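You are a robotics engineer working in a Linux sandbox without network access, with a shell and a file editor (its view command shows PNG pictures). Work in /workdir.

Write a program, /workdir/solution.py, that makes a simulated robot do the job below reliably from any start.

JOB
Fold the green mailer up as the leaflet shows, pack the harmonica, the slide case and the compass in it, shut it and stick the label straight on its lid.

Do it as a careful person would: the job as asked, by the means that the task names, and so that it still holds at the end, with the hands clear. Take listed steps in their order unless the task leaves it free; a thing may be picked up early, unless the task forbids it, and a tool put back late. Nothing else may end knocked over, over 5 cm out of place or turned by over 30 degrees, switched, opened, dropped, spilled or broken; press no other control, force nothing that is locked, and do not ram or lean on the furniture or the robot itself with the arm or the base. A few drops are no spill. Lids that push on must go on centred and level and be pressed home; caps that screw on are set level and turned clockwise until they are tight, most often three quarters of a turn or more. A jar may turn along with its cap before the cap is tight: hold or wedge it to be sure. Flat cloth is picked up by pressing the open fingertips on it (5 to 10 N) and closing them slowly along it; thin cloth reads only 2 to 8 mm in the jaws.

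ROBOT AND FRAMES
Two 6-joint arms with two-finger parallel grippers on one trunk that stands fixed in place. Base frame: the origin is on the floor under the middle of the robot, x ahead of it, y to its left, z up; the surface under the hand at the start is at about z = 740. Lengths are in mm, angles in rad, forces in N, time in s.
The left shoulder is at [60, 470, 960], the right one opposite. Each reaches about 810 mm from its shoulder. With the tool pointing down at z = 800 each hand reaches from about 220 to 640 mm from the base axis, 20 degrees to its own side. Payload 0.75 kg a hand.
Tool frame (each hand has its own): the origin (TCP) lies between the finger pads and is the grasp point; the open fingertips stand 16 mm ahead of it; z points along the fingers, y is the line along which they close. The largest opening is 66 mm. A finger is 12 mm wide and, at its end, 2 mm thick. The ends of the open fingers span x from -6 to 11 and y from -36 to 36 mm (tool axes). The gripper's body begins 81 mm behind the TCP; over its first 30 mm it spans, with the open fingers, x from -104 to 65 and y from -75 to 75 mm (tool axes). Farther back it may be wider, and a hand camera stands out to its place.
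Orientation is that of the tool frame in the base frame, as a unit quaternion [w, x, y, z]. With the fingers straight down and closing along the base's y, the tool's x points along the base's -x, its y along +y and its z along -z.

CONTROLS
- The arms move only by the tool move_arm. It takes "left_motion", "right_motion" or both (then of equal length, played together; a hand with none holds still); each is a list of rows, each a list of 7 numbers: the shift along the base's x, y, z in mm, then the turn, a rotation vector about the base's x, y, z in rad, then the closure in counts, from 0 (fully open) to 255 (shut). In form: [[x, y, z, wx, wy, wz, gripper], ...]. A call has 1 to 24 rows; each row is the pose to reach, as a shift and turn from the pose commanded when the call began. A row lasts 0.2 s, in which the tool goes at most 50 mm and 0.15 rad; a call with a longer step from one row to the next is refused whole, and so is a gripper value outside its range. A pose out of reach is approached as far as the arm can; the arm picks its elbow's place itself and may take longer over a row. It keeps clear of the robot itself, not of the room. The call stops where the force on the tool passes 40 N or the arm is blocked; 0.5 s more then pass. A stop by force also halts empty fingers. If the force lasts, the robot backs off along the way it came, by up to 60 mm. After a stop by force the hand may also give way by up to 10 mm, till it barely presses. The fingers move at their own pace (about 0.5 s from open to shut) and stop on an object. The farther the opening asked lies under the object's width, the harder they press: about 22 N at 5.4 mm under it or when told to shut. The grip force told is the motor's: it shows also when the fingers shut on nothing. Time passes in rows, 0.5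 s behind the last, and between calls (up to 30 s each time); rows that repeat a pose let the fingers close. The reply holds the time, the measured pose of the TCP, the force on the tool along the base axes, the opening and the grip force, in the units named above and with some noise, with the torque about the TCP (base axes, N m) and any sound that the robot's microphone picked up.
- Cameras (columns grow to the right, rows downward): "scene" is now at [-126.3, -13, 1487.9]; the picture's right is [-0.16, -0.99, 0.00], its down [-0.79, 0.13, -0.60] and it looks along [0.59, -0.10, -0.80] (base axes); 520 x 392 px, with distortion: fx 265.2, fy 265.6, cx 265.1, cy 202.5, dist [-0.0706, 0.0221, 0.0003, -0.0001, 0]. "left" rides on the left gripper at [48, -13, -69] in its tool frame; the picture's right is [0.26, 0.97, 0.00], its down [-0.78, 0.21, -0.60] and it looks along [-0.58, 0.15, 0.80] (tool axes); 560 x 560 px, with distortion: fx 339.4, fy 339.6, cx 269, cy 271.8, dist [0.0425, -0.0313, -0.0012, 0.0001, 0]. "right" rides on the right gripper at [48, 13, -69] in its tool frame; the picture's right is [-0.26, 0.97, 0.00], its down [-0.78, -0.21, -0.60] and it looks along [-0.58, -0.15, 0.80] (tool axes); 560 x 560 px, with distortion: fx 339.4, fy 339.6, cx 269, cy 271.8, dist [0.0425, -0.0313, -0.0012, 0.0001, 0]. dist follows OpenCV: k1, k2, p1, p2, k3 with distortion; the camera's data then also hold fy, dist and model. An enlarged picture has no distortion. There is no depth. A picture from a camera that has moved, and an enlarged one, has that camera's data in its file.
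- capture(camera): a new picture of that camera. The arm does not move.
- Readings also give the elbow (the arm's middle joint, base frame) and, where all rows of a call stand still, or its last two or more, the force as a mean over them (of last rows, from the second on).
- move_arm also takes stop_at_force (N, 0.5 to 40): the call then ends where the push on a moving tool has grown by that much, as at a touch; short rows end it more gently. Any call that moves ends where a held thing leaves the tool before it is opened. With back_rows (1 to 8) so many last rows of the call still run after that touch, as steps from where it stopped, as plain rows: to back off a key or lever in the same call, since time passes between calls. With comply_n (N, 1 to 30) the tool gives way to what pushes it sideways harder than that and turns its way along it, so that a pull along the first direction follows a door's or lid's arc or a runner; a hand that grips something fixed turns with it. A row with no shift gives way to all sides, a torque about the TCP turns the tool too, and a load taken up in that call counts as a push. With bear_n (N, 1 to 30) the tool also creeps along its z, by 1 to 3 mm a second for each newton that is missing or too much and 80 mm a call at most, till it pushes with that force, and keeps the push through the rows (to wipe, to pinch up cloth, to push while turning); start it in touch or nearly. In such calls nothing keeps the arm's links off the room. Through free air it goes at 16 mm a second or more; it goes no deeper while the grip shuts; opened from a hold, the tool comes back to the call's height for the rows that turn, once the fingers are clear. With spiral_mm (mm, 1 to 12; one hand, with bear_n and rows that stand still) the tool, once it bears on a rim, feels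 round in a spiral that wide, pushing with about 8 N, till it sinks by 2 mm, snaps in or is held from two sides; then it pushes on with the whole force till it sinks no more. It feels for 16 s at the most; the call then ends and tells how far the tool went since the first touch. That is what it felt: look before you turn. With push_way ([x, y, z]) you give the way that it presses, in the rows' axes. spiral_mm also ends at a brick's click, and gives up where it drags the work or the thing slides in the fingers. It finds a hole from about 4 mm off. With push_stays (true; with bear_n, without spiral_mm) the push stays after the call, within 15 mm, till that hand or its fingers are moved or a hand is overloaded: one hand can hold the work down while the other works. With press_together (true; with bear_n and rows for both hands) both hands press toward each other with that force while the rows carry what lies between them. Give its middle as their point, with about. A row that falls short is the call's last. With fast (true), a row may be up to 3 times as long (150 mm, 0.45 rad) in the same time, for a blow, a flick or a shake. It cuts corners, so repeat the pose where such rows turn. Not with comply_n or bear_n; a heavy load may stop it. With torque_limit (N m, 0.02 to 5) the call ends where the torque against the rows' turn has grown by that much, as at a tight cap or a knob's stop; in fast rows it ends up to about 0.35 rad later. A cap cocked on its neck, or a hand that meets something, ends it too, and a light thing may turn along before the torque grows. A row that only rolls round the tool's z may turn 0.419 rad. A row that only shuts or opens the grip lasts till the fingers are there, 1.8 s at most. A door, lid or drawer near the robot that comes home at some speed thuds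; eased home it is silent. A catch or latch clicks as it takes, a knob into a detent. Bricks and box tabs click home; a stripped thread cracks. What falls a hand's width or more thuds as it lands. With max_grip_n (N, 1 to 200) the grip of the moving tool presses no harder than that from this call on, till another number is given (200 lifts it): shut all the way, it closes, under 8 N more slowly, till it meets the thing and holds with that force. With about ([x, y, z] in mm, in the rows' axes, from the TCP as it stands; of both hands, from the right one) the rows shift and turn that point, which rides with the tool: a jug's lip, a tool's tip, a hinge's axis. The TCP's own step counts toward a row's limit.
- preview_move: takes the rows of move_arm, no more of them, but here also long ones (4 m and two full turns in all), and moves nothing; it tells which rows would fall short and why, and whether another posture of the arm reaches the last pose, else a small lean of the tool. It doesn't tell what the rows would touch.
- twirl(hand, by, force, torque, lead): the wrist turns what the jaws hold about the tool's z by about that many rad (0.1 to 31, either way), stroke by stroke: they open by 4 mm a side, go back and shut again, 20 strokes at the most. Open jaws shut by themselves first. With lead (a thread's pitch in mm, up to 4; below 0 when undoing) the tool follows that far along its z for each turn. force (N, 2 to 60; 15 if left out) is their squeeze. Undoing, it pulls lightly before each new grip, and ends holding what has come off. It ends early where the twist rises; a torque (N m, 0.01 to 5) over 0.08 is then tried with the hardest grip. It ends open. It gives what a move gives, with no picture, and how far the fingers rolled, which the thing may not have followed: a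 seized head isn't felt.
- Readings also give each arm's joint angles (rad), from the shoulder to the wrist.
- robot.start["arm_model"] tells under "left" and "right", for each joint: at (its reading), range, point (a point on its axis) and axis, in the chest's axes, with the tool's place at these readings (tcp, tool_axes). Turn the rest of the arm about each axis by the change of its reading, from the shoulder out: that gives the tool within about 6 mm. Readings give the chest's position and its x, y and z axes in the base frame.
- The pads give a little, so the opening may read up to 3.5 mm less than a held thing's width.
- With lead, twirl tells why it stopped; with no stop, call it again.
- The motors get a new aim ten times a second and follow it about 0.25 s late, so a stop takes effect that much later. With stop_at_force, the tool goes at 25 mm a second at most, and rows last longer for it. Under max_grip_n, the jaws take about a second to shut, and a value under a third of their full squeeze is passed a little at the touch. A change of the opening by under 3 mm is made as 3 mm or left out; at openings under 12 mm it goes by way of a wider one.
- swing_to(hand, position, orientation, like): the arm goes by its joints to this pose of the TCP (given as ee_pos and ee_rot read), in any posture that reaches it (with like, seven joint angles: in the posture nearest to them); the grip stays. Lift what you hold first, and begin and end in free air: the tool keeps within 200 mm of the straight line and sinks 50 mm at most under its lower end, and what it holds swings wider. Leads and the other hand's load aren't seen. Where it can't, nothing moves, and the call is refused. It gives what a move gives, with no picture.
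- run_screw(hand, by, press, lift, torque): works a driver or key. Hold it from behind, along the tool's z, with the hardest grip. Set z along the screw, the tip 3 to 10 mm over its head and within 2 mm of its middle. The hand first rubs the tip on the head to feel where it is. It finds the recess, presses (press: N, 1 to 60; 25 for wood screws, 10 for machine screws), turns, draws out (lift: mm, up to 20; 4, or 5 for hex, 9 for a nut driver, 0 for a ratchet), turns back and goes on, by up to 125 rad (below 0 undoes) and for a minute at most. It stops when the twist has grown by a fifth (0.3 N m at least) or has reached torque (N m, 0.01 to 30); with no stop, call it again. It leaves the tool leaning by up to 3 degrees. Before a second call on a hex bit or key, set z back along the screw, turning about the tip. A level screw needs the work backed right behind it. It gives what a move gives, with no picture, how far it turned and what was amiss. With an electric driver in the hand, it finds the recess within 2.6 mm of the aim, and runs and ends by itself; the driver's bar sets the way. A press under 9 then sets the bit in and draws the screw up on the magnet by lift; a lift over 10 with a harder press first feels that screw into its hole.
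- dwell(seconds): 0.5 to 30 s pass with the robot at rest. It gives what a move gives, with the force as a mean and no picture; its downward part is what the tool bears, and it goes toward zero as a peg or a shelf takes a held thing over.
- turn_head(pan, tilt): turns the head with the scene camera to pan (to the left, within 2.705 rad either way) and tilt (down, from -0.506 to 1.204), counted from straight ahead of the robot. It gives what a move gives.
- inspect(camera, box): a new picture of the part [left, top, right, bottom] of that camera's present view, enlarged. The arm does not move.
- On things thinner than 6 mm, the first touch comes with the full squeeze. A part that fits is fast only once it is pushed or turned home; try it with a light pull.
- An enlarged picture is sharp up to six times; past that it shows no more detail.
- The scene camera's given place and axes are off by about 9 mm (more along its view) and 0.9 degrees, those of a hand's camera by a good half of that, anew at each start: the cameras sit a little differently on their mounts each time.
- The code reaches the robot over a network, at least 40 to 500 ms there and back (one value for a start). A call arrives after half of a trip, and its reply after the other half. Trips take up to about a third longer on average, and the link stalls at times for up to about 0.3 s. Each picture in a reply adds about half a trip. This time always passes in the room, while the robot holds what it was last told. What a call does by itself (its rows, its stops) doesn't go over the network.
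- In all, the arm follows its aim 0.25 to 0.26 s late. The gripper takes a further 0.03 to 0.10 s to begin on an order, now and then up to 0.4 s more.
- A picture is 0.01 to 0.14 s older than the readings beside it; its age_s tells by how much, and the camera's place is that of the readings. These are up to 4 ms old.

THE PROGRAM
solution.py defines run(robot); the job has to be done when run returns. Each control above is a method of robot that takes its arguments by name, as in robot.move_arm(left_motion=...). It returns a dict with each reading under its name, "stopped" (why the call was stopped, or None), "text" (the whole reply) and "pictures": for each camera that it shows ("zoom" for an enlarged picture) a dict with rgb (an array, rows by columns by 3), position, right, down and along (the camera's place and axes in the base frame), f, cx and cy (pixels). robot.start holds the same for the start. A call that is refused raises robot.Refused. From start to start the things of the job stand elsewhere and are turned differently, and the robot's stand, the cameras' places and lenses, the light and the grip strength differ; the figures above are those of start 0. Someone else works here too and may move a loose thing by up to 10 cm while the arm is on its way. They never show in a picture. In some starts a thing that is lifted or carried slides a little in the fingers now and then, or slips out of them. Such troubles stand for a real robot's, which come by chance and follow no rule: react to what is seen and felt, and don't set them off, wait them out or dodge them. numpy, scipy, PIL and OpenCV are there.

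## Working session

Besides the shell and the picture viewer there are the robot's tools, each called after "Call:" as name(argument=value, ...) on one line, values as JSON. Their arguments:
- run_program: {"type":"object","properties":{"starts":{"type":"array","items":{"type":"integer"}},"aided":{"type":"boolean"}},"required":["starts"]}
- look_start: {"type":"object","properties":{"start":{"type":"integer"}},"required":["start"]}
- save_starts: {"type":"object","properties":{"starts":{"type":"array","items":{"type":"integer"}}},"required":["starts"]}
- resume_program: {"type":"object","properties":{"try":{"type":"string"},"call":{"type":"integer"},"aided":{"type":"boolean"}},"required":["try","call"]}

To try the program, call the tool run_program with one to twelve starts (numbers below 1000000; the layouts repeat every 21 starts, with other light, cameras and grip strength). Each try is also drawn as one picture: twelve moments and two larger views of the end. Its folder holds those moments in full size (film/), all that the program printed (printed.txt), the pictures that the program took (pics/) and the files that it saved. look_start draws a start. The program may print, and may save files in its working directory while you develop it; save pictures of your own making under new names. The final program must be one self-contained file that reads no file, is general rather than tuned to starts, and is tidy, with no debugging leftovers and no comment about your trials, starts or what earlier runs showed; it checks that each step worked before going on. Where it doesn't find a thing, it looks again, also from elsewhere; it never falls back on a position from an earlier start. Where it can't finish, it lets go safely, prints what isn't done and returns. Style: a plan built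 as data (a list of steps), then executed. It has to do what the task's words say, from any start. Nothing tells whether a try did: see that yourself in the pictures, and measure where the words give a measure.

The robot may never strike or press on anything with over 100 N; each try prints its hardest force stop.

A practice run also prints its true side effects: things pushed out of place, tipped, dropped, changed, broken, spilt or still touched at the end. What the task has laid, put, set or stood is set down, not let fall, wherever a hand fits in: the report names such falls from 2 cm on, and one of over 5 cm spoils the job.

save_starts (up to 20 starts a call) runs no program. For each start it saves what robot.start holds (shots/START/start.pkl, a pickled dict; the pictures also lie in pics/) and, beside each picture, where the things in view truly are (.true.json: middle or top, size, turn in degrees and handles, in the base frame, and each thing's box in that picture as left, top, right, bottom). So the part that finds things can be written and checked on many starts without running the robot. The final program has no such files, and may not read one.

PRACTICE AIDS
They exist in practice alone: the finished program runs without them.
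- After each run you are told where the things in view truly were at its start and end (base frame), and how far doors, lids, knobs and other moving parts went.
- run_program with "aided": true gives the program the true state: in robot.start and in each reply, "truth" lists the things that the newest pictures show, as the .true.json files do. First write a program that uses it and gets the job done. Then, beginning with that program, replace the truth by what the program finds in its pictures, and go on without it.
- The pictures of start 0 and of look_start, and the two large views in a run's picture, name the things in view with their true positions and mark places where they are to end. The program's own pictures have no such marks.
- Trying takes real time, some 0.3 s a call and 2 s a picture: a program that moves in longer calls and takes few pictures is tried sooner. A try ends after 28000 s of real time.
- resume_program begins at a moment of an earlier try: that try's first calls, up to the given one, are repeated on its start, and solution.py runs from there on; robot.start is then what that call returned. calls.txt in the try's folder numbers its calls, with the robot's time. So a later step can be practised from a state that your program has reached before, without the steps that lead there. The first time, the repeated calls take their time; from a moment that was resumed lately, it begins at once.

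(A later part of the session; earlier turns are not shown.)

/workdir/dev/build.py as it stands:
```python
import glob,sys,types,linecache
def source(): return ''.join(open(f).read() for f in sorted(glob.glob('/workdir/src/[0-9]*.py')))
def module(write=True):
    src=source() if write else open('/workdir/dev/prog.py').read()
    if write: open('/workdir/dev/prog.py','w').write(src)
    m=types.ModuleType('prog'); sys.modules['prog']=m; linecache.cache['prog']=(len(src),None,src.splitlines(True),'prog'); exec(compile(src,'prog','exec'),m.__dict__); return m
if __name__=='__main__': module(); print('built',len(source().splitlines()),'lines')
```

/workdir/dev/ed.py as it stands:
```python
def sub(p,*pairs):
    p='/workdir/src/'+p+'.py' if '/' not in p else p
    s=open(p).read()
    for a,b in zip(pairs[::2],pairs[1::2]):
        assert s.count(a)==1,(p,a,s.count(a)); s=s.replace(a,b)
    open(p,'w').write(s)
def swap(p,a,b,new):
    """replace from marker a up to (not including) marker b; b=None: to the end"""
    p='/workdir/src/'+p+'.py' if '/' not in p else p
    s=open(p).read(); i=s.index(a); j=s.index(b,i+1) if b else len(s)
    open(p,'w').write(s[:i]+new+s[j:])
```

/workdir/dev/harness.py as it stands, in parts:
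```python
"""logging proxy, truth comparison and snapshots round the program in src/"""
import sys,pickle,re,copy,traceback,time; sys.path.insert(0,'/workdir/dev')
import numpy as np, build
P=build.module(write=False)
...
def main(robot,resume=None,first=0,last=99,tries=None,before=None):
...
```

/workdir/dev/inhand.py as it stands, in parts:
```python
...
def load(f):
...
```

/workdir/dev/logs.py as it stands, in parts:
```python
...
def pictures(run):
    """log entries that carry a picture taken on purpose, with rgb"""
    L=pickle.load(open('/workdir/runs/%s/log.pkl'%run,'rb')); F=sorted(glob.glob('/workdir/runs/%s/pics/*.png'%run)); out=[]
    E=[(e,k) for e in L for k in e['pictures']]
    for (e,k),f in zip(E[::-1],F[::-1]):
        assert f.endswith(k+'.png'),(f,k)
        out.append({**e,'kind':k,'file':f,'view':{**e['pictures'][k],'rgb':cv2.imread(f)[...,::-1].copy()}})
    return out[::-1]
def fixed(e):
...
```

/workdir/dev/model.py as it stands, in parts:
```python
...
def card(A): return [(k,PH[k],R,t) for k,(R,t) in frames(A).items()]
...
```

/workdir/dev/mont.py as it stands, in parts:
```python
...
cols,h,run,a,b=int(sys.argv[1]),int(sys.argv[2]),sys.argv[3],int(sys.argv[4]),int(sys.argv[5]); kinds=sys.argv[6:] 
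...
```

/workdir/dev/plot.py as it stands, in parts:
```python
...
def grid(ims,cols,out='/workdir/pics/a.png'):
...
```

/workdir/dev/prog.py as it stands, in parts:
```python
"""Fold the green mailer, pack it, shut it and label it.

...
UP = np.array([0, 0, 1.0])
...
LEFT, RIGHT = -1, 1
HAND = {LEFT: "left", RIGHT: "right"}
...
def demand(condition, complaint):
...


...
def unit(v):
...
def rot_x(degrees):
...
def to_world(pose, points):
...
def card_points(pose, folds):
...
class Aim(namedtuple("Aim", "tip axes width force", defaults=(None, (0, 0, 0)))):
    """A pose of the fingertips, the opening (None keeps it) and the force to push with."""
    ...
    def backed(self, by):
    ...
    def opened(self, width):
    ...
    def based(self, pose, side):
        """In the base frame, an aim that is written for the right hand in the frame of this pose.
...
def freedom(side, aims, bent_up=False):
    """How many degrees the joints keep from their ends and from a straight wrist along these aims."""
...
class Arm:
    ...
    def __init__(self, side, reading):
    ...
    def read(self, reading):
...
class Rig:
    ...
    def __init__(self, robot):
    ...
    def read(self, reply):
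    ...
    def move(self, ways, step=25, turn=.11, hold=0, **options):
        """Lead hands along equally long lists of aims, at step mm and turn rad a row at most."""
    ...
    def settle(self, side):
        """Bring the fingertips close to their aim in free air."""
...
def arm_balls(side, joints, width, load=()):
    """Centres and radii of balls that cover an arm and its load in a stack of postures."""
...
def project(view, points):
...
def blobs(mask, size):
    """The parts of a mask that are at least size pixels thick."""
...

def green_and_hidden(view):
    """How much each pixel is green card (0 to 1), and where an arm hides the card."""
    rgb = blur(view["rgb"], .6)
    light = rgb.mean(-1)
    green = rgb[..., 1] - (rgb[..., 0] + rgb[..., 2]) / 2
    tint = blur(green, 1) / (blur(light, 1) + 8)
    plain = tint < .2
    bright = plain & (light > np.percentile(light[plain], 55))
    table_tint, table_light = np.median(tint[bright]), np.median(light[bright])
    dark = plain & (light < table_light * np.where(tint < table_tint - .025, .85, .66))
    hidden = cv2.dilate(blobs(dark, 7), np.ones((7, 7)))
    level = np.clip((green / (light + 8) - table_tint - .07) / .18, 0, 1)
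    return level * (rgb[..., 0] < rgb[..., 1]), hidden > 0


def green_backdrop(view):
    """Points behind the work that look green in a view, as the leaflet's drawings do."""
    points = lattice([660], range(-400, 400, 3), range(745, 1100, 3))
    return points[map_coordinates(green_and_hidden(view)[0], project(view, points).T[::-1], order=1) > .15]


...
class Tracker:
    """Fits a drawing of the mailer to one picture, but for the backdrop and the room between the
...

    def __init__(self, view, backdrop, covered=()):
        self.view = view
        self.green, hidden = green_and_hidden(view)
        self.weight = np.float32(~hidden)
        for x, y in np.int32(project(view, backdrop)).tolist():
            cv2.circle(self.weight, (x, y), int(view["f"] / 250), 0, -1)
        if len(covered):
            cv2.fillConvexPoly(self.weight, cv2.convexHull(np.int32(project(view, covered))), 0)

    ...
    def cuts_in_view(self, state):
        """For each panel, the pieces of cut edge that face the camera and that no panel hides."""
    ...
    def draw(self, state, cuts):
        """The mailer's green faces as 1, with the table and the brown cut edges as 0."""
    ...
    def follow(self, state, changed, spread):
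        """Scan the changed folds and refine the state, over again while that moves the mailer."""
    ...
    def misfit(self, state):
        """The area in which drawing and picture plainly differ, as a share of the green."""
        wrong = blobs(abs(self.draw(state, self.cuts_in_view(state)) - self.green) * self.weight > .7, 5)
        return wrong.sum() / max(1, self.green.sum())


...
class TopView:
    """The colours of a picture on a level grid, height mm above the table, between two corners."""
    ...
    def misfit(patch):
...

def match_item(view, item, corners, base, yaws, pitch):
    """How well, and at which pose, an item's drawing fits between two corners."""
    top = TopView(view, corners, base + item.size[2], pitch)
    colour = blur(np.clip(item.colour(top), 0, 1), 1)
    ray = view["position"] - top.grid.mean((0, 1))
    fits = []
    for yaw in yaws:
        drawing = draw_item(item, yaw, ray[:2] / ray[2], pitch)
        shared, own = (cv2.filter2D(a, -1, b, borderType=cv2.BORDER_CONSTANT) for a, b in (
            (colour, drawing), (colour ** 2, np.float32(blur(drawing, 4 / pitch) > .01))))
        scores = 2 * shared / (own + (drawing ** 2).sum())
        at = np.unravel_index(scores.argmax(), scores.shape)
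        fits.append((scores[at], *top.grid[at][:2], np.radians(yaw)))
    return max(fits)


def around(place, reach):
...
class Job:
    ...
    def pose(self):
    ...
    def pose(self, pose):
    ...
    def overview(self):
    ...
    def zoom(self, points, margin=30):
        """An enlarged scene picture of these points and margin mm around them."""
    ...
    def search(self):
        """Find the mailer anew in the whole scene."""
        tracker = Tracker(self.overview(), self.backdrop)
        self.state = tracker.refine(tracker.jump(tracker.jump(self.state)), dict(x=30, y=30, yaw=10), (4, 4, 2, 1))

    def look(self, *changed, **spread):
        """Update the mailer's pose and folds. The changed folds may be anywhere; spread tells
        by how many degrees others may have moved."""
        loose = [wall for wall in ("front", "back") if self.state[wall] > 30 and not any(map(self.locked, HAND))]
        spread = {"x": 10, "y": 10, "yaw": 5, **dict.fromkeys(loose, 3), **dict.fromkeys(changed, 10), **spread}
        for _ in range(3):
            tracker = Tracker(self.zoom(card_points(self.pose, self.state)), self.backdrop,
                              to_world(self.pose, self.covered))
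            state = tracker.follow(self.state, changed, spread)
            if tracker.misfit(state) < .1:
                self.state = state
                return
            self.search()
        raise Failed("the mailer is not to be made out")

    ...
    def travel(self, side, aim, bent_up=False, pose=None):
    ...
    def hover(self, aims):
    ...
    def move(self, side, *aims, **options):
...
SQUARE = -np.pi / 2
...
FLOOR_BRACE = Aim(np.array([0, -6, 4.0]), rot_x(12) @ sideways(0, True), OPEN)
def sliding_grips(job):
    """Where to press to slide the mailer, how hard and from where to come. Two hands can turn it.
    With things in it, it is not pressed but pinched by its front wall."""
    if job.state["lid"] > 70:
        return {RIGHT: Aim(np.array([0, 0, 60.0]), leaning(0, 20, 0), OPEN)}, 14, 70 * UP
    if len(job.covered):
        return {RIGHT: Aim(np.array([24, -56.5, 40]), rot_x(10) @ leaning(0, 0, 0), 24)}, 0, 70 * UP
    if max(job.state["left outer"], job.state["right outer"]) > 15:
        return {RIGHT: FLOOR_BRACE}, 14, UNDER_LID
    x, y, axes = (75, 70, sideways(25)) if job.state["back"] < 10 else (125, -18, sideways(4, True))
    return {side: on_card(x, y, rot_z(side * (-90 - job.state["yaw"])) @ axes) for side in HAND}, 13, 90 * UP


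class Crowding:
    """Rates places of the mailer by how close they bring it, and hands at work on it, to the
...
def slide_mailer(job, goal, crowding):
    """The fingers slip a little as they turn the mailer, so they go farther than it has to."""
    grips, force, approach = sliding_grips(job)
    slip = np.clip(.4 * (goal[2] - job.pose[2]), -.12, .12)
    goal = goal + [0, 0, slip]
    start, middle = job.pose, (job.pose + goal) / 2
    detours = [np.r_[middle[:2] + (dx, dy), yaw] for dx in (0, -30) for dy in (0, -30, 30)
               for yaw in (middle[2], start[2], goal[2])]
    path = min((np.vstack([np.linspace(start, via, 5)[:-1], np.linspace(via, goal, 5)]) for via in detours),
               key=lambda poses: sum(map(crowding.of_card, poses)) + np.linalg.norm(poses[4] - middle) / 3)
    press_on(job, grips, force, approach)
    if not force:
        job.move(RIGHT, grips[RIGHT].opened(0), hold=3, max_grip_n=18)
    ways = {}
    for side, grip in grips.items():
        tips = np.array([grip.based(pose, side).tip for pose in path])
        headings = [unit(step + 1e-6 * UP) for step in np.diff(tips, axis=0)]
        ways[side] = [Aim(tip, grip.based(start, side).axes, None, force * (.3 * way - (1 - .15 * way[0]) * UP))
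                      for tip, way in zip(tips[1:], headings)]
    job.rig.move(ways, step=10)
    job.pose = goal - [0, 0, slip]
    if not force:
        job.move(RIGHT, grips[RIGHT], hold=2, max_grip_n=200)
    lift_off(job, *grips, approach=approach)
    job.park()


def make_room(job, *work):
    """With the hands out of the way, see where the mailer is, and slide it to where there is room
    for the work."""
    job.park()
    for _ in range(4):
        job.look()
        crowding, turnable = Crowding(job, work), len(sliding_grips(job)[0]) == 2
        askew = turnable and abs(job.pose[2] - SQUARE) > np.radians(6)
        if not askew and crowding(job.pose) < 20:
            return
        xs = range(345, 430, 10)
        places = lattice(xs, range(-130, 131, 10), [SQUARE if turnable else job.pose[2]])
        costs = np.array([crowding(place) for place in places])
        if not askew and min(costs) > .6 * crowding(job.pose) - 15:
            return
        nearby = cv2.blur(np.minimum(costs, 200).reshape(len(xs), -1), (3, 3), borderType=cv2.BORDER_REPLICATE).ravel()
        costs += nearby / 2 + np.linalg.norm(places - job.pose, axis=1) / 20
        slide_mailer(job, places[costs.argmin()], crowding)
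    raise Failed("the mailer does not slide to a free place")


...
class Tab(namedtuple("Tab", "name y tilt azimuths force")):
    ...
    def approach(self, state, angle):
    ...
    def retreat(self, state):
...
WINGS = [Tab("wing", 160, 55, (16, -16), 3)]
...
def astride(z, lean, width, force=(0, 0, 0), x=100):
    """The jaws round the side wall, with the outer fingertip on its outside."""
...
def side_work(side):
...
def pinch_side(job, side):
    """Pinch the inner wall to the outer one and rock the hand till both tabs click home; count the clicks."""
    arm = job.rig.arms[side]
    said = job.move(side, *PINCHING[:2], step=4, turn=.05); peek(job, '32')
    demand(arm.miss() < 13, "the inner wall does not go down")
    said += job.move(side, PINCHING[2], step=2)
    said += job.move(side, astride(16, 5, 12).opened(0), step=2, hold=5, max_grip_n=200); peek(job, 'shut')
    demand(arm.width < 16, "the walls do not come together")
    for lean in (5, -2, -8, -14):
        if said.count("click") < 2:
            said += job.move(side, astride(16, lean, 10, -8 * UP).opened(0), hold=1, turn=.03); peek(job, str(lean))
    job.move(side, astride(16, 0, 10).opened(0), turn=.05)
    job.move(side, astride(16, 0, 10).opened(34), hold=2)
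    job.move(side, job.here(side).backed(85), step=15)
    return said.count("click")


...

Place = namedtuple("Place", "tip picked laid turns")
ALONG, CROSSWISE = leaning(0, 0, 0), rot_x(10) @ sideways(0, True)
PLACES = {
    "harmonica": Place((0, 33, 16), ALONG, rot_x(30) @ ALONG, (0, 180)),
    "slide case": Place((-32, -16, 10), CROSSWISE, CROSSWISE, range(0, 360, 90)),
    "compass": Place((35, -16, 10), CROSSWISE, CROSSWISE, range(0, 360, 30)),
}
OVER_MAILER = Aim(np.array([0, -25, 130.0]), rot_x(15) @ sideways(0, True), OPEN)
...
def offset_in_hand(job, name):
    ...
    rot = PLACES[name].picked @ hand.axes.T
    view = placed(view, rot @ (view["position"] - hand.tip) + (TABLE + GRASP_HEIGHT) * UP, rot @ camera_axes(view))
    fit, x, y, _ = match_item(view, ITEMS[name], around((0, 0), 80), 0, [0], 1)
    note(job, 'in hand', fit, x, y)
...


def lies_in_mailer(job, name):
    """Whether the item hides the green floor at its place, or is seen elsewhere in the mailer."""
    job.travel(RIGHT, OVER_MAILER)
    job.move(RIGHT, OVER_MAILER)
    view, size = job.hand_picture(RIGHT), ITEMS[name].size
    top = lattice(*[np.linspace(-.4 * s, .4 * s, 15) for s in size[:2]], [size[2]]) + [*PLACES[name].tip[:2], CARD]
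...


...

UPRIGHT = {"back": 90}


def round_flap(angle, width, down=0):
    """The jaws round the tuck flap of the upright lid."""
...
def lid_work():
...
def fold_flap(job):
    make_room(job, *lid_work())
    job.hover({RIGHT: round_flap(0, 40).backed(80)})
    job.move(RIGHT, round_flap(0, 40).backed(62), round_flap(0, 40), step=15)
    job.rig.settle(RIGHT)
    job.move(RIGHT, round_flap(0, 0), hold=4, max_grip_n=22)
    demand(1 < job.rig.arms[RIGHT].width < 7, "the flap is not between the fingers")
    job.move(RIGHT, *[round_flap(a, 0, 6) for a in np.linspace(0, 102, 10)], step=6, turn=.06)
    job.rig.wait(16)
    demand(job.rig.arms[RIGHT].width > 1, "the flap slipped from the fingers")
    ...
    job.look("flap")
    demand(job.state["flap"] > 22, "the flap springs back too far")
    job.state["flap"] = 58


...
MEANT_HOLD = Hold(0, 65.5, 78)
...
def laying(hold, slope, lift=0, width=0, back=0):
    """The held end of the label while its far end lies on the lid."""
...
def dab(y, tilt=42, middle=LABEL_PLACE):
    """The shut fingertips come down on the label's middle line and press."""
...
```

View /workdir/pics/a.png

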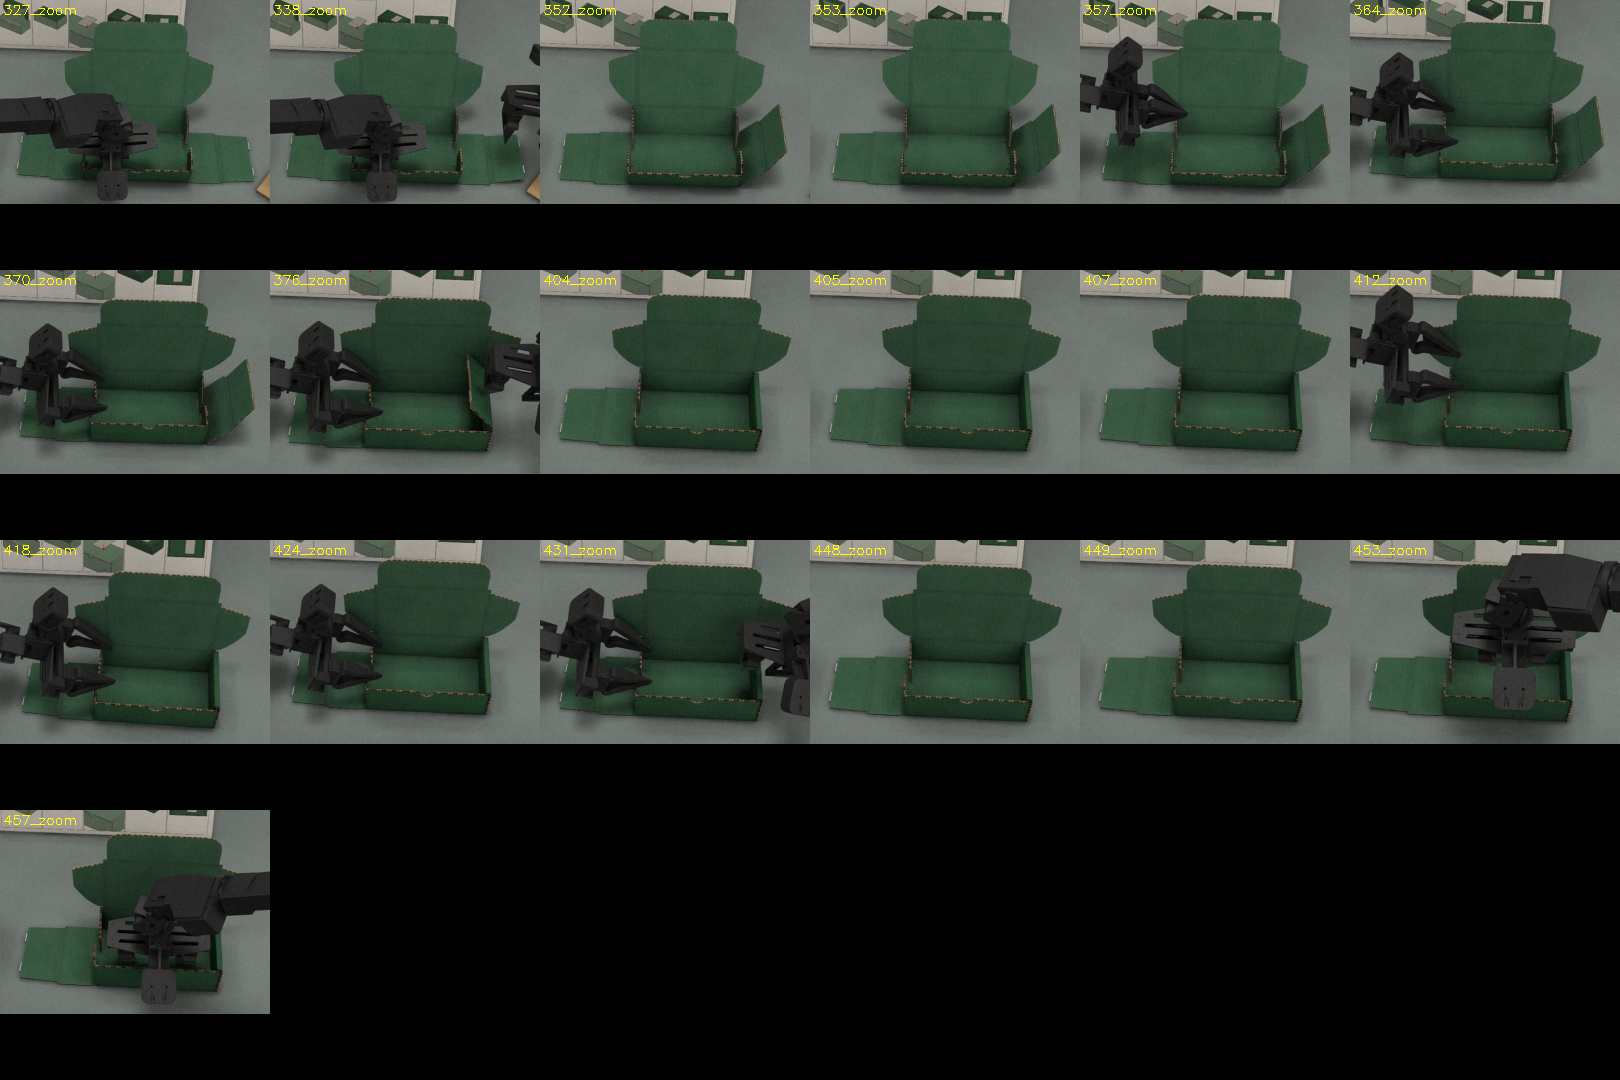

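```bash
cd /workdir && cp dev/prog.py dev/prog_104.py && python3 - <<'E'
import sys; sys.path.insert(0,'dev')
from ed import *
sub('30_vision','''def green_and_hidden(view):
    """How much each pixel is green card (0 to 1), and where an arm hides the card."""
''','''def arm_region(view, rig):
    """Where the hands and forearms may be in a view."""
    region = np.zeros(view["rgb"].shape[:2], np.uint8)
    for side, arm in rig.arms.items():
        (centres,), radii = arm_balls(side, (arm.joints + arm.offsets)[None], arm.width)
        sizes = (radii + 8) * view["f"] / np.linalg.norm(centres - view["position"], axis=1)
        for centre, size in zip(np.int32(project(view, centres)).tolist(), sizes):
            cv2.circle(region, centre, int(size), 1, -1)
    return region > 0


def green_and_hidden(view, arms=np.False_):
    """How much each pixel is green card (0 to 1), and where an arm hides the card."""
''','''    bright = plain & (light > np.percentile(light[plain], 55))
    table_tint, table_light = np.median(tint[bright]), np.median(light[bright])
    dark = plain & (light < table_light * np.where(tint < table_tint - .025, .85, .66))
    hidden = cv2.dilate(blobs(dark, 7), np.ones((7, 7)))
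''','''    table = plain & ~arms if (plain & ~arms).sum() > 500 else plain
    bright = table & (light >= np.percentile(light[table], 55))
    table_tint, table_light = np.median(tint[bright]), np.median(light[bright])
    grey = (tint < table_tint - .025) & (arms | (light < .85 * table_light))
    hidden = cv2.dilate(blobs(plain & (grey | (light < .66 * table_light)), 7), np.ones((7, 7)))
''','''    def __init__(self, view, backdrop, covered=()):
        self.view = view
        self.green, hidden = green_and_hidden(view)
''','''    def __init__(self, view, rig, backdrop, covered=()):
        self.view, self.arms = view, arm_region(view, rig)
        self.green, hidden = green_and_hidden(view, self.arms)
''','''        wrong = blobs(abs(self.draw(state, self.cuts_in_view(state)) - self.green) * self.weight > .7, 5)
        return wrong.sum() / max(1, self.green.sum())
''','''        error = (self.draw(state, self.cuts_in_view(state)) - self.green) * self.weight
        return blobs((error < -.7) | (error > .7) & ~self.arms, 5).sum() / max(1, self.green.sum())
''')
sub('50_job','Tracker(self.overview(), self.backdrop)','Tracker(self.overview(), self.rig, self.backdrop)',
 'Tracker(self.zoom(card_points(self.pose, self.state)), self.backdrop,','Tracker(self.zoom(card_points(self.pose, self.state)), self.rig, self.backdrop,')
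sub('40_things','''def match_item(view, item, corners, base, yaws, pitch):
    """How well, and at which pose, an item's drawing fits between two corners."""
    top = TopView(view, corners, base + item.size[2], pitch)
''','''def match_item(view, item, corners, base, yaws, pitch, reach=np.inf):
    """How well, and at which pose, an item's drawing fits between two corners, within reach of their middle."""
    top = TopView(view, corners, base + item.size[2], pitch)
    allowed = (abs(top.grid[..., :2] - np.mean(corners, 0)) < reach).all(-1)
''','scores = 2 * shared / (own','scores = allowed * 2 * shared / (own')
sub('75_packing','''Place = namedtuple("Place", "tip picked laid turns")''','''Place = namedtuple("Place", "tip picked laid turns play")  # play: how far it can slide in the fingers and stay held''',
'rot_x(30) @ ALONG, (0, 180))','rot_x(30) @ ALONG, (0, 180), (45, 12))',
'CROSSWISE, range(0, 360, 90))','CROSSWISE, range(0, 360, 90), (8, 25))',
'CROSSWISE, range(0, 360, 30))','CROSSWISE, range(0, 360, 30), (8, 15))',
'around((0, 0), 80), 0, [0], 1)','around((0, 0), 80), 0, [0], 1, PLACES[name].play)')
E
python3 dev/build.py && cat > dev/retrack.py <<'E'
"""retrack.py RUN... : redo every look of harness runs with the old (dev/prog_104.py) and the new tracker"""
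import sys,types,re; sys.path.insert(0,'/workdir/dev')
from logs import *
import harness
O=types.ModuleType('old'); exec(open('/workdir/dev/prog_104.py').read(),O.__dict__)
from multiprocessing import Pool
def one(run):
    snaps=sorted(glob.glob('/workdir/runs/%s/snap_*.pkl'%run),key=lambda f:int(f.split('_')[-1][:-4]))
    S=[(int(f.split('_')[-1][:-4]),pickle.load(open(f,'rb'))) for f in snaps]; back=S[-1][1]['backdrop']; out=[]
    L=pickle.load(open('/workdir/runs/%s/log.pkl'%run,'rb')); W={}; w={-1:66,1:66}
    for e in L:
        for s,h in P.HAND.items():
            m=re.search(h+r'_width: ([\d.]+)',e['text'])
            if m: w[s]=float(m[1])
        W[e['n']]=dict(w)
    for e in pictures(run):
        if e['kind']!='zoom' or not re.search(r'look:\d+>zoom',e['where']) or 'survey' in e['where']: continue
        if not re.search(r'confirm|stand_walls',e['where']): continue
        view=fixed(e); st=e['state']; cov=[s for n,s in S if n<=e['n']][-1]['covered']; pose=[st['x'],st['y'],np.radians(st['yaw'])]
        rig=types.SimpleNamespace(arms={s:types.SimpleNamespace(joints=e['joints'][s],offsets=e['errors'][s][:6],width=W[e['n']][s]) for s in P.HAND})
        loose=[k for k in('front','back') if st[k]>30 and max(st['left outer'],st['right outer'])<=80]
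        spread={'x':10,'y':10,'yaw':5,**dict.fromkeys(loose,3)}; r=[]
        for t in (O.Tracker(view,back,P.to_world(pose,cov)),P.Tracker(view,rig,back,P.to_world(pose,cov))):
            s=t.follow(st,(),spread); T=e['T']; g=T['green mailer']
            r.append([s['x']-g['centre'][0]-e['shift'][0],s['y']-g['centre'][1]-e['shift'][1],s['yaw']-g['yaw']-e['shift'][2],t.misfit(s),s['front'],s['back']])
        out.append((run,e['n'],re.sub(r':\d+','',e['where']).replace('>look>zoom',''),np.array(r)))
    return out
if __name__=='__main__':
    R=sum(Pool(4).map(one,sys.argv[1:]),[]); pickle.dump(R,open('/tmp/retrack.pkl','wb'))
    for w in dict.fromkeys(r[2] for r in R):
        a=np.array([r[3] for r in R if r[2]==w]); d=np.linalg.norm(a[...,:3]*[1,1,1.75],axis=-1)
        print('%-48s n%3d err mean %.1f/%.1f max %.1f/%.1f misfit max %.3f/%.3f dFB %.1f'%(w[-48:],len(a),*d.mean(0),*d.max(0),*a[...,3].max(0),abs(a[:,0,4:]-a[:,1,4:]).max()))
E
nproc; time python3 dev/retrack.py $(cd runs; ls -d 103_* 102_*)
```

```text
built 2054 lines
2
nk>make_room>slide_mailer>press_on>hover>confirm n 29 err mean 0.9/0.9 max 1.8/1.8 misfit max 0.003/0.003 dFB 0.0
re_blank>make_room>slide_mailer>press_on>confirm n 29 err mean 1.0/1.0 max 2.0/2.0 misfit max 0.004/0.004 dFB 0.0
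raise_front>nip_front>hover>confirm              n 17 err mean 0.9/0.9 max 1.7/1.7 misfit max 0.004/0.004 dFB 0.0
raise_front>nip_front>confirm                    n 17 err mean 0.9/0.9 max 1.6/1.6 misfit max 0.004/0.004 dFB 0.0
raise_front>press_on>hover>confirm               n 16 err mean 1.0/1.0 max 1.9/1.9 misfit max 0.002/0.002 dFB 0.0
raise_front>press_on>confirm                     n 16 err mean 0.8/0.8 max 1.8/1.8 misfit max 0.003/0.003 dFB 0.0
raise_back>press_on>hover>confirm                n 16 err mean 0.9/0.9 max 1.7/1.7 misfit max 0.003/0.001 dFB 0.1
raise_back>press_on>confirm                      n 16 err mean 1.0/1.0 max 1.7/1.7 misfit max 0.001/0.001 dFB 0.1
bs>make_room>slide_mailer>press_on>hover>confirm n 17 err mean 1.0/1.0 max 2.3/2.3 misfit max 0.001/0.001 dFB 0.8
old_tabs>make_room>slide_mailer>press_on>confirm n 17 err mean 1.2/1.1 max 3.0/2.7 misfit max 0.001/0.001 dFB 1.4
fold_ears>fold_tabs>press_on>hover>confirm       n 32 err mean 1.0/1.0 max 2.3/2.3 misfit max 0.001/0.001 dFB 0.3
fold_ears>fold_tabs>press_on>confirm             n 32 err mean 1.1/1.1 max 2.0/2.0 misfit max 0.001/0.001 dFB 0.4
raise_side>press_on>hover>confirm                n 29 err mean 2.5/2.5 max 6.4/6.4 misfit max 0.006/0.006 dFB 0.3
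raise_side>press_on>confirm                      n 29 err mean 3.0/3.0 max 7.8/7.9 misfit max 0.005/0.005 dFB 0.3
lock_side>stand_walls>hover>confirm              n 23 err mean 1.3/1.3 max 4.4/4.3 misfit max 0.020/0.020 dFB 0.5
lock_side>stand_walls                            n 52 err mean 1.5/1.5 max 3.2/3.2 misfit max 0.026/0.025 dFB 0.6
_side>fold_ears>fold_tabs>press_on>hover>confirm n  1 err mean 6.2/6.2 max 6.2/6.2 misfit max 0.021/0.020 dFB 0.0
raise_side>fold_ears>fold_tabs>press_on>confirm  n  1 err mean 9.1/9.1 max 9.1/9.1 misfit max 0.012/0.011 dFB 0.0
de>make_room>slide_mailer>press_on>hover>confirm n 10 err mean 3.1/3.0 max 4.9/4.8 misfit max 0.015/0.016 dFB 0.2
ise_side>make_room>slide_mailer>press_on>confirm n 10 err mean 5.8/5.8 max 8.3/8.4 misfit max 0.014/0.013 dFB 0.1
lock_side>press_on>hover>confirm                 n 13 err mean 4.4/4.5 max 7.3/7.3 misfit max 0.005/0.006 dFB 0.0
lock_side>press_on>confirm                       n 13 err mean 5.8/5.8 max 8.9/9.0 misfit max 0.006/0.006 dFB 0.0
fold_wing>fold_tabs>press_on>hover>confirm       n 26 err mean 3.4/3.4 max 5.1/5.1 misfit max 0.015/0.014 dFB 0.0
fold_wing>fold_tabs>press_on>confirm             n 26 err mean 5.2/5.3 max 9.4/9.2 misfit max 0.019/0.018 dFB 0.0
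ck>make_room>slide_mailer>press_on>hover>confirm n 13 err mean 4.2/4.2 max 5.3/5.4 misfit max 0.022/0.019 dFB 0.0
pack>make_room>slide_mailer>press_on>confirm     n 13 err mean 7.1/7.2 max 9.6/9.5 misfit max 0.023/0.025 dFB 0.0
pack>hover>confirm                               n 40 err mean 3.3/3.3 max 6.6/6.7 misfit max 0.047/0.019 dFB 0.0
fold_flap>hover>confirm                          n 15 err mean 3.0/3.0 max 4.9/4.9 misfit max 0.015/0.015 dFB 0.0
ck>make_room>slide_mailer>press_on>hover>confirm n  1 err mean 0.9/0.9 max 0.9/0.9 misfit max 0.001/0.001 dFB 0.0
ise_back>make_room>slide_mailer>press_on>confirm n  1 err mean 0.8/0.8 max 0.8/0.8 misfit max 0.002/0.002 dFB 0.2
bs>make_room>slide_mailer>press_on>hover>confirm n  6 err mean 3.3/3.2 max 4.0/4.0 misfit max 0.006/0.005 dFB 0.0
old_tabs>make_room>slide_mailer>press_on>confirm n  6 err mean 4.1/4.2 max 5.7/5.7 misfit max 0.012/0.009 dFB 0.0
shut_lid>tuck_flap>hover>confirm                 n 12 err mean 2.3/2.3 max 4.9/4.9 misfit max 0.021/0.021 dFB 0.0
el>make_room>slide_mailer>press_on>hover>confirm n 12 err mean 1.5/1.5 max 2.9/2.9 misfit max 0.003/0.003 dFB 0.0
ay_label>make_room>slide_mailer>press_on>confirm n 12 err mean 1.6/1.6 max 3.2/3.2 misfit max 0.003/0.003 dFB 0.0
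lay_label>hover>confirm                          n 12 err mean 1.3/1.3 max 2.9/2.7 misfit max 0.005/0.007 dFB 0.0
id>make_room>slide_mailer>press_on>hover>confirm n  2 err mean 2.6/2.6 max 2.6/2.6 misfit max 0.001/0.001 dFB 0.0
shut_lid>make_room>slide_mailer>press_on>confirm n  2 err mean 3.0/3.1 max 3.7/3.8 misfit max 0.005/0.001 dFB 0.0
shut_lid>hover>confirm                           n  2 err mean 1.6/1.6 max 2.4/2.4 misfit max 0.001/0.001 dFB 0.0
de>make_room>slide_mailer>press_on>hover>confirm n  3 err mean 2.9/3.2 max 3.9/4.2 misfit max 0.024/0.018 dFB 0.5
ock_side>make_room>slide_mailer>press_on>confirm n  3 err mean 1.5/1.5 max 2.1/1.8 misfit max 0.014/0.013 dFB 0.4
lock_side>confirm                                n 14 err mean 3.1/3.3 max 8.1/8.0 misfit max 0.020/0.012 dFB 0.0
real	1m15.828s
user	2m24.474s
sys	0m3.161s
```

```bash
cd /workdir && python3 - <<'E'
import pickle,numpy as np
np.set_printoptions(precision=1,suppress=True,linewidth=200)
R=pickle.load(open('/tmp/retrack.pkl','rb'))
for w in dict.fromkeys(r[2] for r in R):
    a=np.array([r[3][1] for r in R if r[2]==w])
    if np.linalg.norm(a[:,:3]*[1,1,1.75],axis=1).mean()>2.2 and len(a)>5: print('%-50s'%w[-50:],len(a),a[:,:3].mean(0),a[:,:3].std(0))
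E
grep -h "END" runs/103_start25/trace.txt | cut -c1-170
```

```text
raise_side>press_on>hover>confirm                  29 [ 1.8 -0.2  0.4] [2.1 0.7 0.6]
raise_side>press_on>confirm                        29 [ 2.2 -0.3  0.5] [2.6 0.6 0.8]
side>make_room>slide_mailer>press_on>hover>confirm 10 [ 2.8 -0.2  0.4] [1.2 0.4 0.4]
raise_side>make_room>slide_mailer>press_on>confirm 10 [ 5.3 -0.6  1.2] [2.2 0.5 0.7]
lock_side>press_on>hover>confirm                   13 [ 4.4 -0.4  0.2] [1.6 0.6 0.3]
lock_side>press_on>confirm                         13 [ 5.4 -1.6 -0.3] [1.7 1.  0.5]
fold_wing>fold_tabs>press_on>hover>confirm         26 [ 3.1 -0.   0. ] [1.2 0.4 0.6]
fold_wing>fold_tabs>press_on>confirm               26 [ 5.2 -0.   0.3] [2.1 0.6 0.3]
pack>make_room>slide_mailer>press_on>hover>confirm 13 [ 3.9 -0.  -0.8] [0.9 0.4 0.3]
pack>make_room>slide_mailer>press_on>confirm       13 [7.2 0.  0.2] [1.2 0.4 0.3]
pack>hover>confirm                                 40 [ 3.1 -0.4  0. ] [1.4 0.8 0.4]
fold_flap>hover>confirm                            15 [ 2.7 -0.5 -0. ] [1.2 0.7 0.3]
tabs>make_room>slide_mailer>press_on>hover>confirm 6 [ 3.  -0.3 -0.4] [0.5 0.5 0.3]
>fold_tabs>make_room>slide_mailer>press_on>confirm 6 [ 4.1 -0.3  0.1] [0.8 0.4 0.2]
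shut_lid>tuck_flap>hover>confirm                   12 [ 1.6 -0.5 -0.1] [1.6 0.8 0.4]
lock_side>confirm                                  14 [ 1.7 -0.8 -0.6] [2.9 1.4 0.6]
71 END 0 find the things and calibrate True 333,56,-66.9 d[0.5 3.  0.1] rr=0/-1+0
86 END 1 square the blank True 390,12,-87.4 d[0.6 0.3 0.1]
130 END 2 raise the front wall True 392,12,-86.9 d[ 0.4  0.4 -0.3] F=85/? lfe=0/-5 rfe=0/-5
178 END 3 raise the back wall True 391,13,-84.2 d[ 0.2 -0.   0.4] F=84/? B=79/? lfe=0/-5 rfe=0/-5 rbe=4/?
209 END 4 fold the right ears in True 392,12,-84.2 d[0.7 0.1 0.4] F=77/? B=69/? lfe=0/-5 rfe=86/? rbe=92/?
241 END 5 fold the left ears in True 392,13,-84.3 d[ 0.1 -0.3  0.3] F=77/? B=67/? lfe=90/90 lbe=92/91 rfe=86/? rbe=92/?
273 END 6 raise the right side wall True 394,12,-84.0 d[ 0.5 -0.4 -0.4] F=77/? B=67/? lfe=90/90 lbe=92/91 rfe=86/? rbe=92/? ro=52/? rr=18/1+14
337 END 7 lock the right side wall True 391,13,-84.8 d[ 0.2  0.1 -0.2] F=89/? B=88/? lfe=85/83 lbe=90/89 rfe=86/? rbe=92/? ro=90/? rr=180/79+-1
371 END 8 raise the left side wall True 394,13,-84.9 d[ 1.8  0.5 -0.4] F=90/? B=90/? lfe=85/90 lbe=90/90 lo=48/51 lr=20/1+14 rfe=90/? rbe=90/? ro=90/? rr=180/79+-1
414 END 9 lock the left side wall True 391,8,-84.4 d[2.2 0.4 0.1] F=90/? B=90/? lfe=85/89 lbe=90/? lo=89/89 lr=180/80+98 rfe=93/89 rbe=90/? ro=90/? rr=180/93+-1
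438 END 10 fold the right wing True 395,10,-84.4 d[6.8 0.6 0.1] F=90/? B=90/? lfe=90/89 lbe=90/89 lo=90/89 lr=180/80+98 rfe=93/? rbe=90/? ro=90/? rr=180/93+-1 rw=93/93
461 END 11 fold the left wing True 395,10,-84.6 d[ 6.1  1.  -0. ] F=90/? B=90/? lfe=90/89 lbe=90/89 lo=90/89 lr=180/80+98 lw=96/97 rfe=93/? rbe=90/? ro=90/? rr=180/93+-1 
497 END 12 pack the harmonica True 396,-112,-81.6 d[ 3.9 -0.8 -0. ] F=90/89 B=90/89 lfe=90/89 lbe=90/? lo=90/? lr=180/80+98 lw=96/96 rfe=93/? rbe=90/? ro=90/? rr=180/93+-
521 END 13 pack the slide case True 398,-110,-83.5 d[2.7 0.1 0. ] F=90/89 B=90/? lfe=90/89 lbe=90/89 lo=90/89 lr=180/80+98 lw=96/96 rfe=93/? rbe=90/? ro=90/? rr=180/-1+-1
546 END 14 pack the compass True 399,-110,-83.2 d[ 3.8 -0.9  0.4] F=90/89 B=90/? lfe=90/? lbe=90/? lo=90/? lr=180/-1+-1 lw=96/96 rfe=93/89 rbe=90/89 ro=90/89 rr=180/93+85
567 END 15 fold the tuck flap True 399,-113,-82.7 d[ 1.9 -1.  -0.2] F=90/89 B=90/? T=59/60 lfe=90/? lbe=90/? lo=90/? lr=180/-1+-1 lw=96/? rfe=93/89 rbe=90/89 ro=90/89 rr=
585 END 16 shut the lid True 391,-116,-82.5 d[ 0.8 -1.5  0.1] F=90/89 B=90/? L=94/? T=90/88 lfe=90/? lbe=90/? lo=90/? lr=180/-1+-1 lw=96/? rfe=93/89 rbe=90/89 ro=90/89 rr
630 END 17 lay the label on the lid True 388,22,-83.1 d[-0.3 -0.1 -0.6] F=90/? B=90/? L=94/? T=90/? lfe=90/89 lbe=90/89 lo=90/89 lr=180/80+98 lw=96/96 rfe=93/89 rbe=90/? 
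655 END 18 press the label on True 390,25,-83.0 d[ 0.5  0.2 -0.4] F=90/? B=90/? L=94/? T=90/? lfe=90/89 lbe=90/89 lo=90/89 lr=180/80+98 lw=96/96 rfe=93/89 rbe=90/? ro=90/
```

```bash
cd /workdir && cat > /tmp/fy.py <<'E'
import sys; sys.path.insert(0,'/workdir/dev')
import build,numpy as np
P=build.module(write=False); from prog import *
st={"back":89.5,"front":89.5}
W={'lid':lid_work(),'side R':side_work(RIGHT),'side L':side_work(LEFT),
 'wingR':[(LEFT,[FLOOR_BRACE]),(RIGHT,WINGS[0].approach(st,0)+WINGS[0].retreat(st))],
 'wingL':[(RIGHT,[FLOOR_BRACE]),(LEFT,WINGS[0].approach(st,0)+WINGS[0].retreat(st))],
 'label':[(LEFT, [laying(MEANT_HOLD, 42, 70), laying(MEANT_HOLD, 9, 0, 14, 30)]), (RIGHT, dab(32) + dab(-33))]}
for k,w in W.items():
    o=[]
    for yaw in range(-110,-65,5):
        best=max((min(max(freedom(s,[a.based(np.array([x,y,np.radians(yaw)]),s) for a in aims],b) for b in (False,True)) for s,aims in w),x,y) for x in range(365,430,20) for y in range(-130,131,20))
        o.append('%d:%.0f(%d,%d)'%(yaw,*best))
    print(k,*o)
E
python3 /tmp/fy.py
```

```text
lid -110:28(365,-130) -105:29(365,-130) -100:30(365,-130) -95:27(365,-110) -90:23(365,-90) -85:18(365,-90) -80:14(365,-90) -75:9(365,-90) -70:8(405,-130)
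side R -110:22(365,10) -105:22(365,10) -100:23(405,-10) -95:24(425,-30) -90:24(365,10) -85:21(365,30) -80:17(365,50) -75:12(365,70) -70:7(365,90)
side L -110:7(365,-90) -105:12(365,-70) -100:17(365,-50) -95:21(365,-30) -90:24(365,-10) -85:24(425,30) -80:23(405,10) -75:22(365,-10) -70:22(365,-10)
wingR -110:20(365,-10) -105:20(365,10) -100:22(365,10) -95:22(365,30) -90:25(385,50) -85:24(365,50) -80:20(365,30) -75:16(365,10) -70:11(365,-10)
wingL -110:11(365,10) -105:16(365,-10) -100:20(365,-30) -95:24(365,-50) -90:25(385,-50) -85:22(365,-30) -80:22(365,-10) -75:20(365,-10) -70:20(365,10)
label -110:19(425,110) -105:20(425,90) -100:24(425,50) -95:24(405,50) -90:25(365,50) -85:22(365,70) -80:20(365,70) -75:17(365,70) -70:14(365,70)
```

```bash
cd /workdir && python3 - <<'E'
import sys; sys.path.insert(0,'dev')
from ed import *
sub('60_handling','''    """Where to press to slide the mailer, how hard and from where to come. Two hands can turn it.
    With things in it, it is not pressed but pinched by its front wall."""''','''    """Where to press to slide the mailer, how hard and from where to come.
    With things in it, it is not pressed but pinched by its front wall."""''',
'''        tips = np.array([grip.based(pose, side).tip for pose in path])
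        headings = [unit(step + 1e-6 * UP) for step in np.diff(tips, axis=0)]
        ways[side] = [Aim(tip, grip.based(start, side).axes, None, force * (.3 * way - (1 - .15 * way[0]) * UP))
                      for tip, way in zip(tips[1:], headings)]
''','''        aims = [grip.based(pose, side) for pose in path]
        headings = [unit(b.tip - a.tip + 1e-6 * UP) for a, b in zip(aims, aims[1:])]
        ways[side] = [Aim(aim.tip, (aim if alone else aims[0]).axes, None, force * (.3 * way - (1 - .15 * way[0]) * UP))
                      for aim, way in zip(aims[1:], headings)]
''','''    """The fingers slip a little as they turn the mailer, so they go farther than it has to."""
    grips, force, approach = sliding_grips(job)
''','''    """One hand turns with the mailer, two go round each other. The fingers slip a little as they
    turn it, so they go farther than it has to."""
    grips, force, approach = sliding_grips(job)
    alone = len(grips) == 1
''','''        crowding, turnable = Crowding(job, work), len(sliding_grips(job)[0]) == 2
        askew = turnable and abs(job.pose[2] - SQUARE) > np.radians(6)
''','''        crowding, turnable = Crowding(job, work), job.state["lid"] < 70
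        askew = turnable and abs(job.pose[2] - SQUARE) > np.radians(6 if len(sliding_grips(job)[0]) == 2 else 10)
''')
sub('80_lid','''    job.hover({RIGHT: round_flap(0, 40).backed(80)})
    job.move(RIGHT, round_flap(0, 40).backed(62), round_flap(0, 40), step=15)
    job.rig.settle(RIGHT)
    job.move(RIGHT, round_flap(0, 0), hold=4, max_grip_n=22)
    demand(1 < job.rig.arms[RIGHT].width < 7, "the flap is not between the fingers")
    job.move(RIGHT, *[round_flap(a, 0, 6) for a in np.linspace(0, 102, 10)], step=6, turn=.06)
''','''    start, opening = (45, 56) if job.state["flap"] > FLAP_CREASED else (0, 40)
    job.hover({RIGHT: round_flap(start, opening).backed(80)})
    job.move(RIGHT, round_flap(start, opening).backed(62), round_flap(start, opening), step=15)
    job.rig.settle(RIGHT)
    job.move(RIGHT, round_flap(start, 0), hold=4, max_grip_n=22)
    demand(1 < job.rig.arms[RIGHT].width < 7, "the flap is not between the fingers")
    job.move(RIGHT, *[round_flap(a, 0, 6) for a in np.linspace(start, 102, 10)], step=6, turn=.06)
''','job.state["flap"] > 22,','job.state["flap"] > FLAP_CREASED,','''UPRIGHT = {"back": 90}
''','''UPRIGHT = {"back": 90}
FLAP_CREASED = 22  # the scene camera sees the folded flap nearly edge on, which blurs its angle
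''')
sub('75_packing','''    job.travel(RIGHT, OVER_MAILER)
    job.move(RIGHT, OVER_MAILER)
''','''    job.hover({RIGHT: OVER_MAILER})
    job.move(RIGHT, OVER_MAILER)
''')
sub('70_sides','''    job.move(side, astride(16, 0, 10).opened(0), turn=.05)
    job.move(side, astride(16, 0, 10).opened(34), hold=2)
''','''    said += job.move(side, astride(16, 0, 10).opened(0), turn=.05)
    said += job.move(side, astride(16, 0, 10).opened(34), hold=2)
''')
E
python3 dev/build.py; cat > solution.py <<'E'
import sys; sys.path.insert(0,'/workdir/dev')
from harness import *
def run(robot): main(robot)
E
```

```text
built 2058 lines
```

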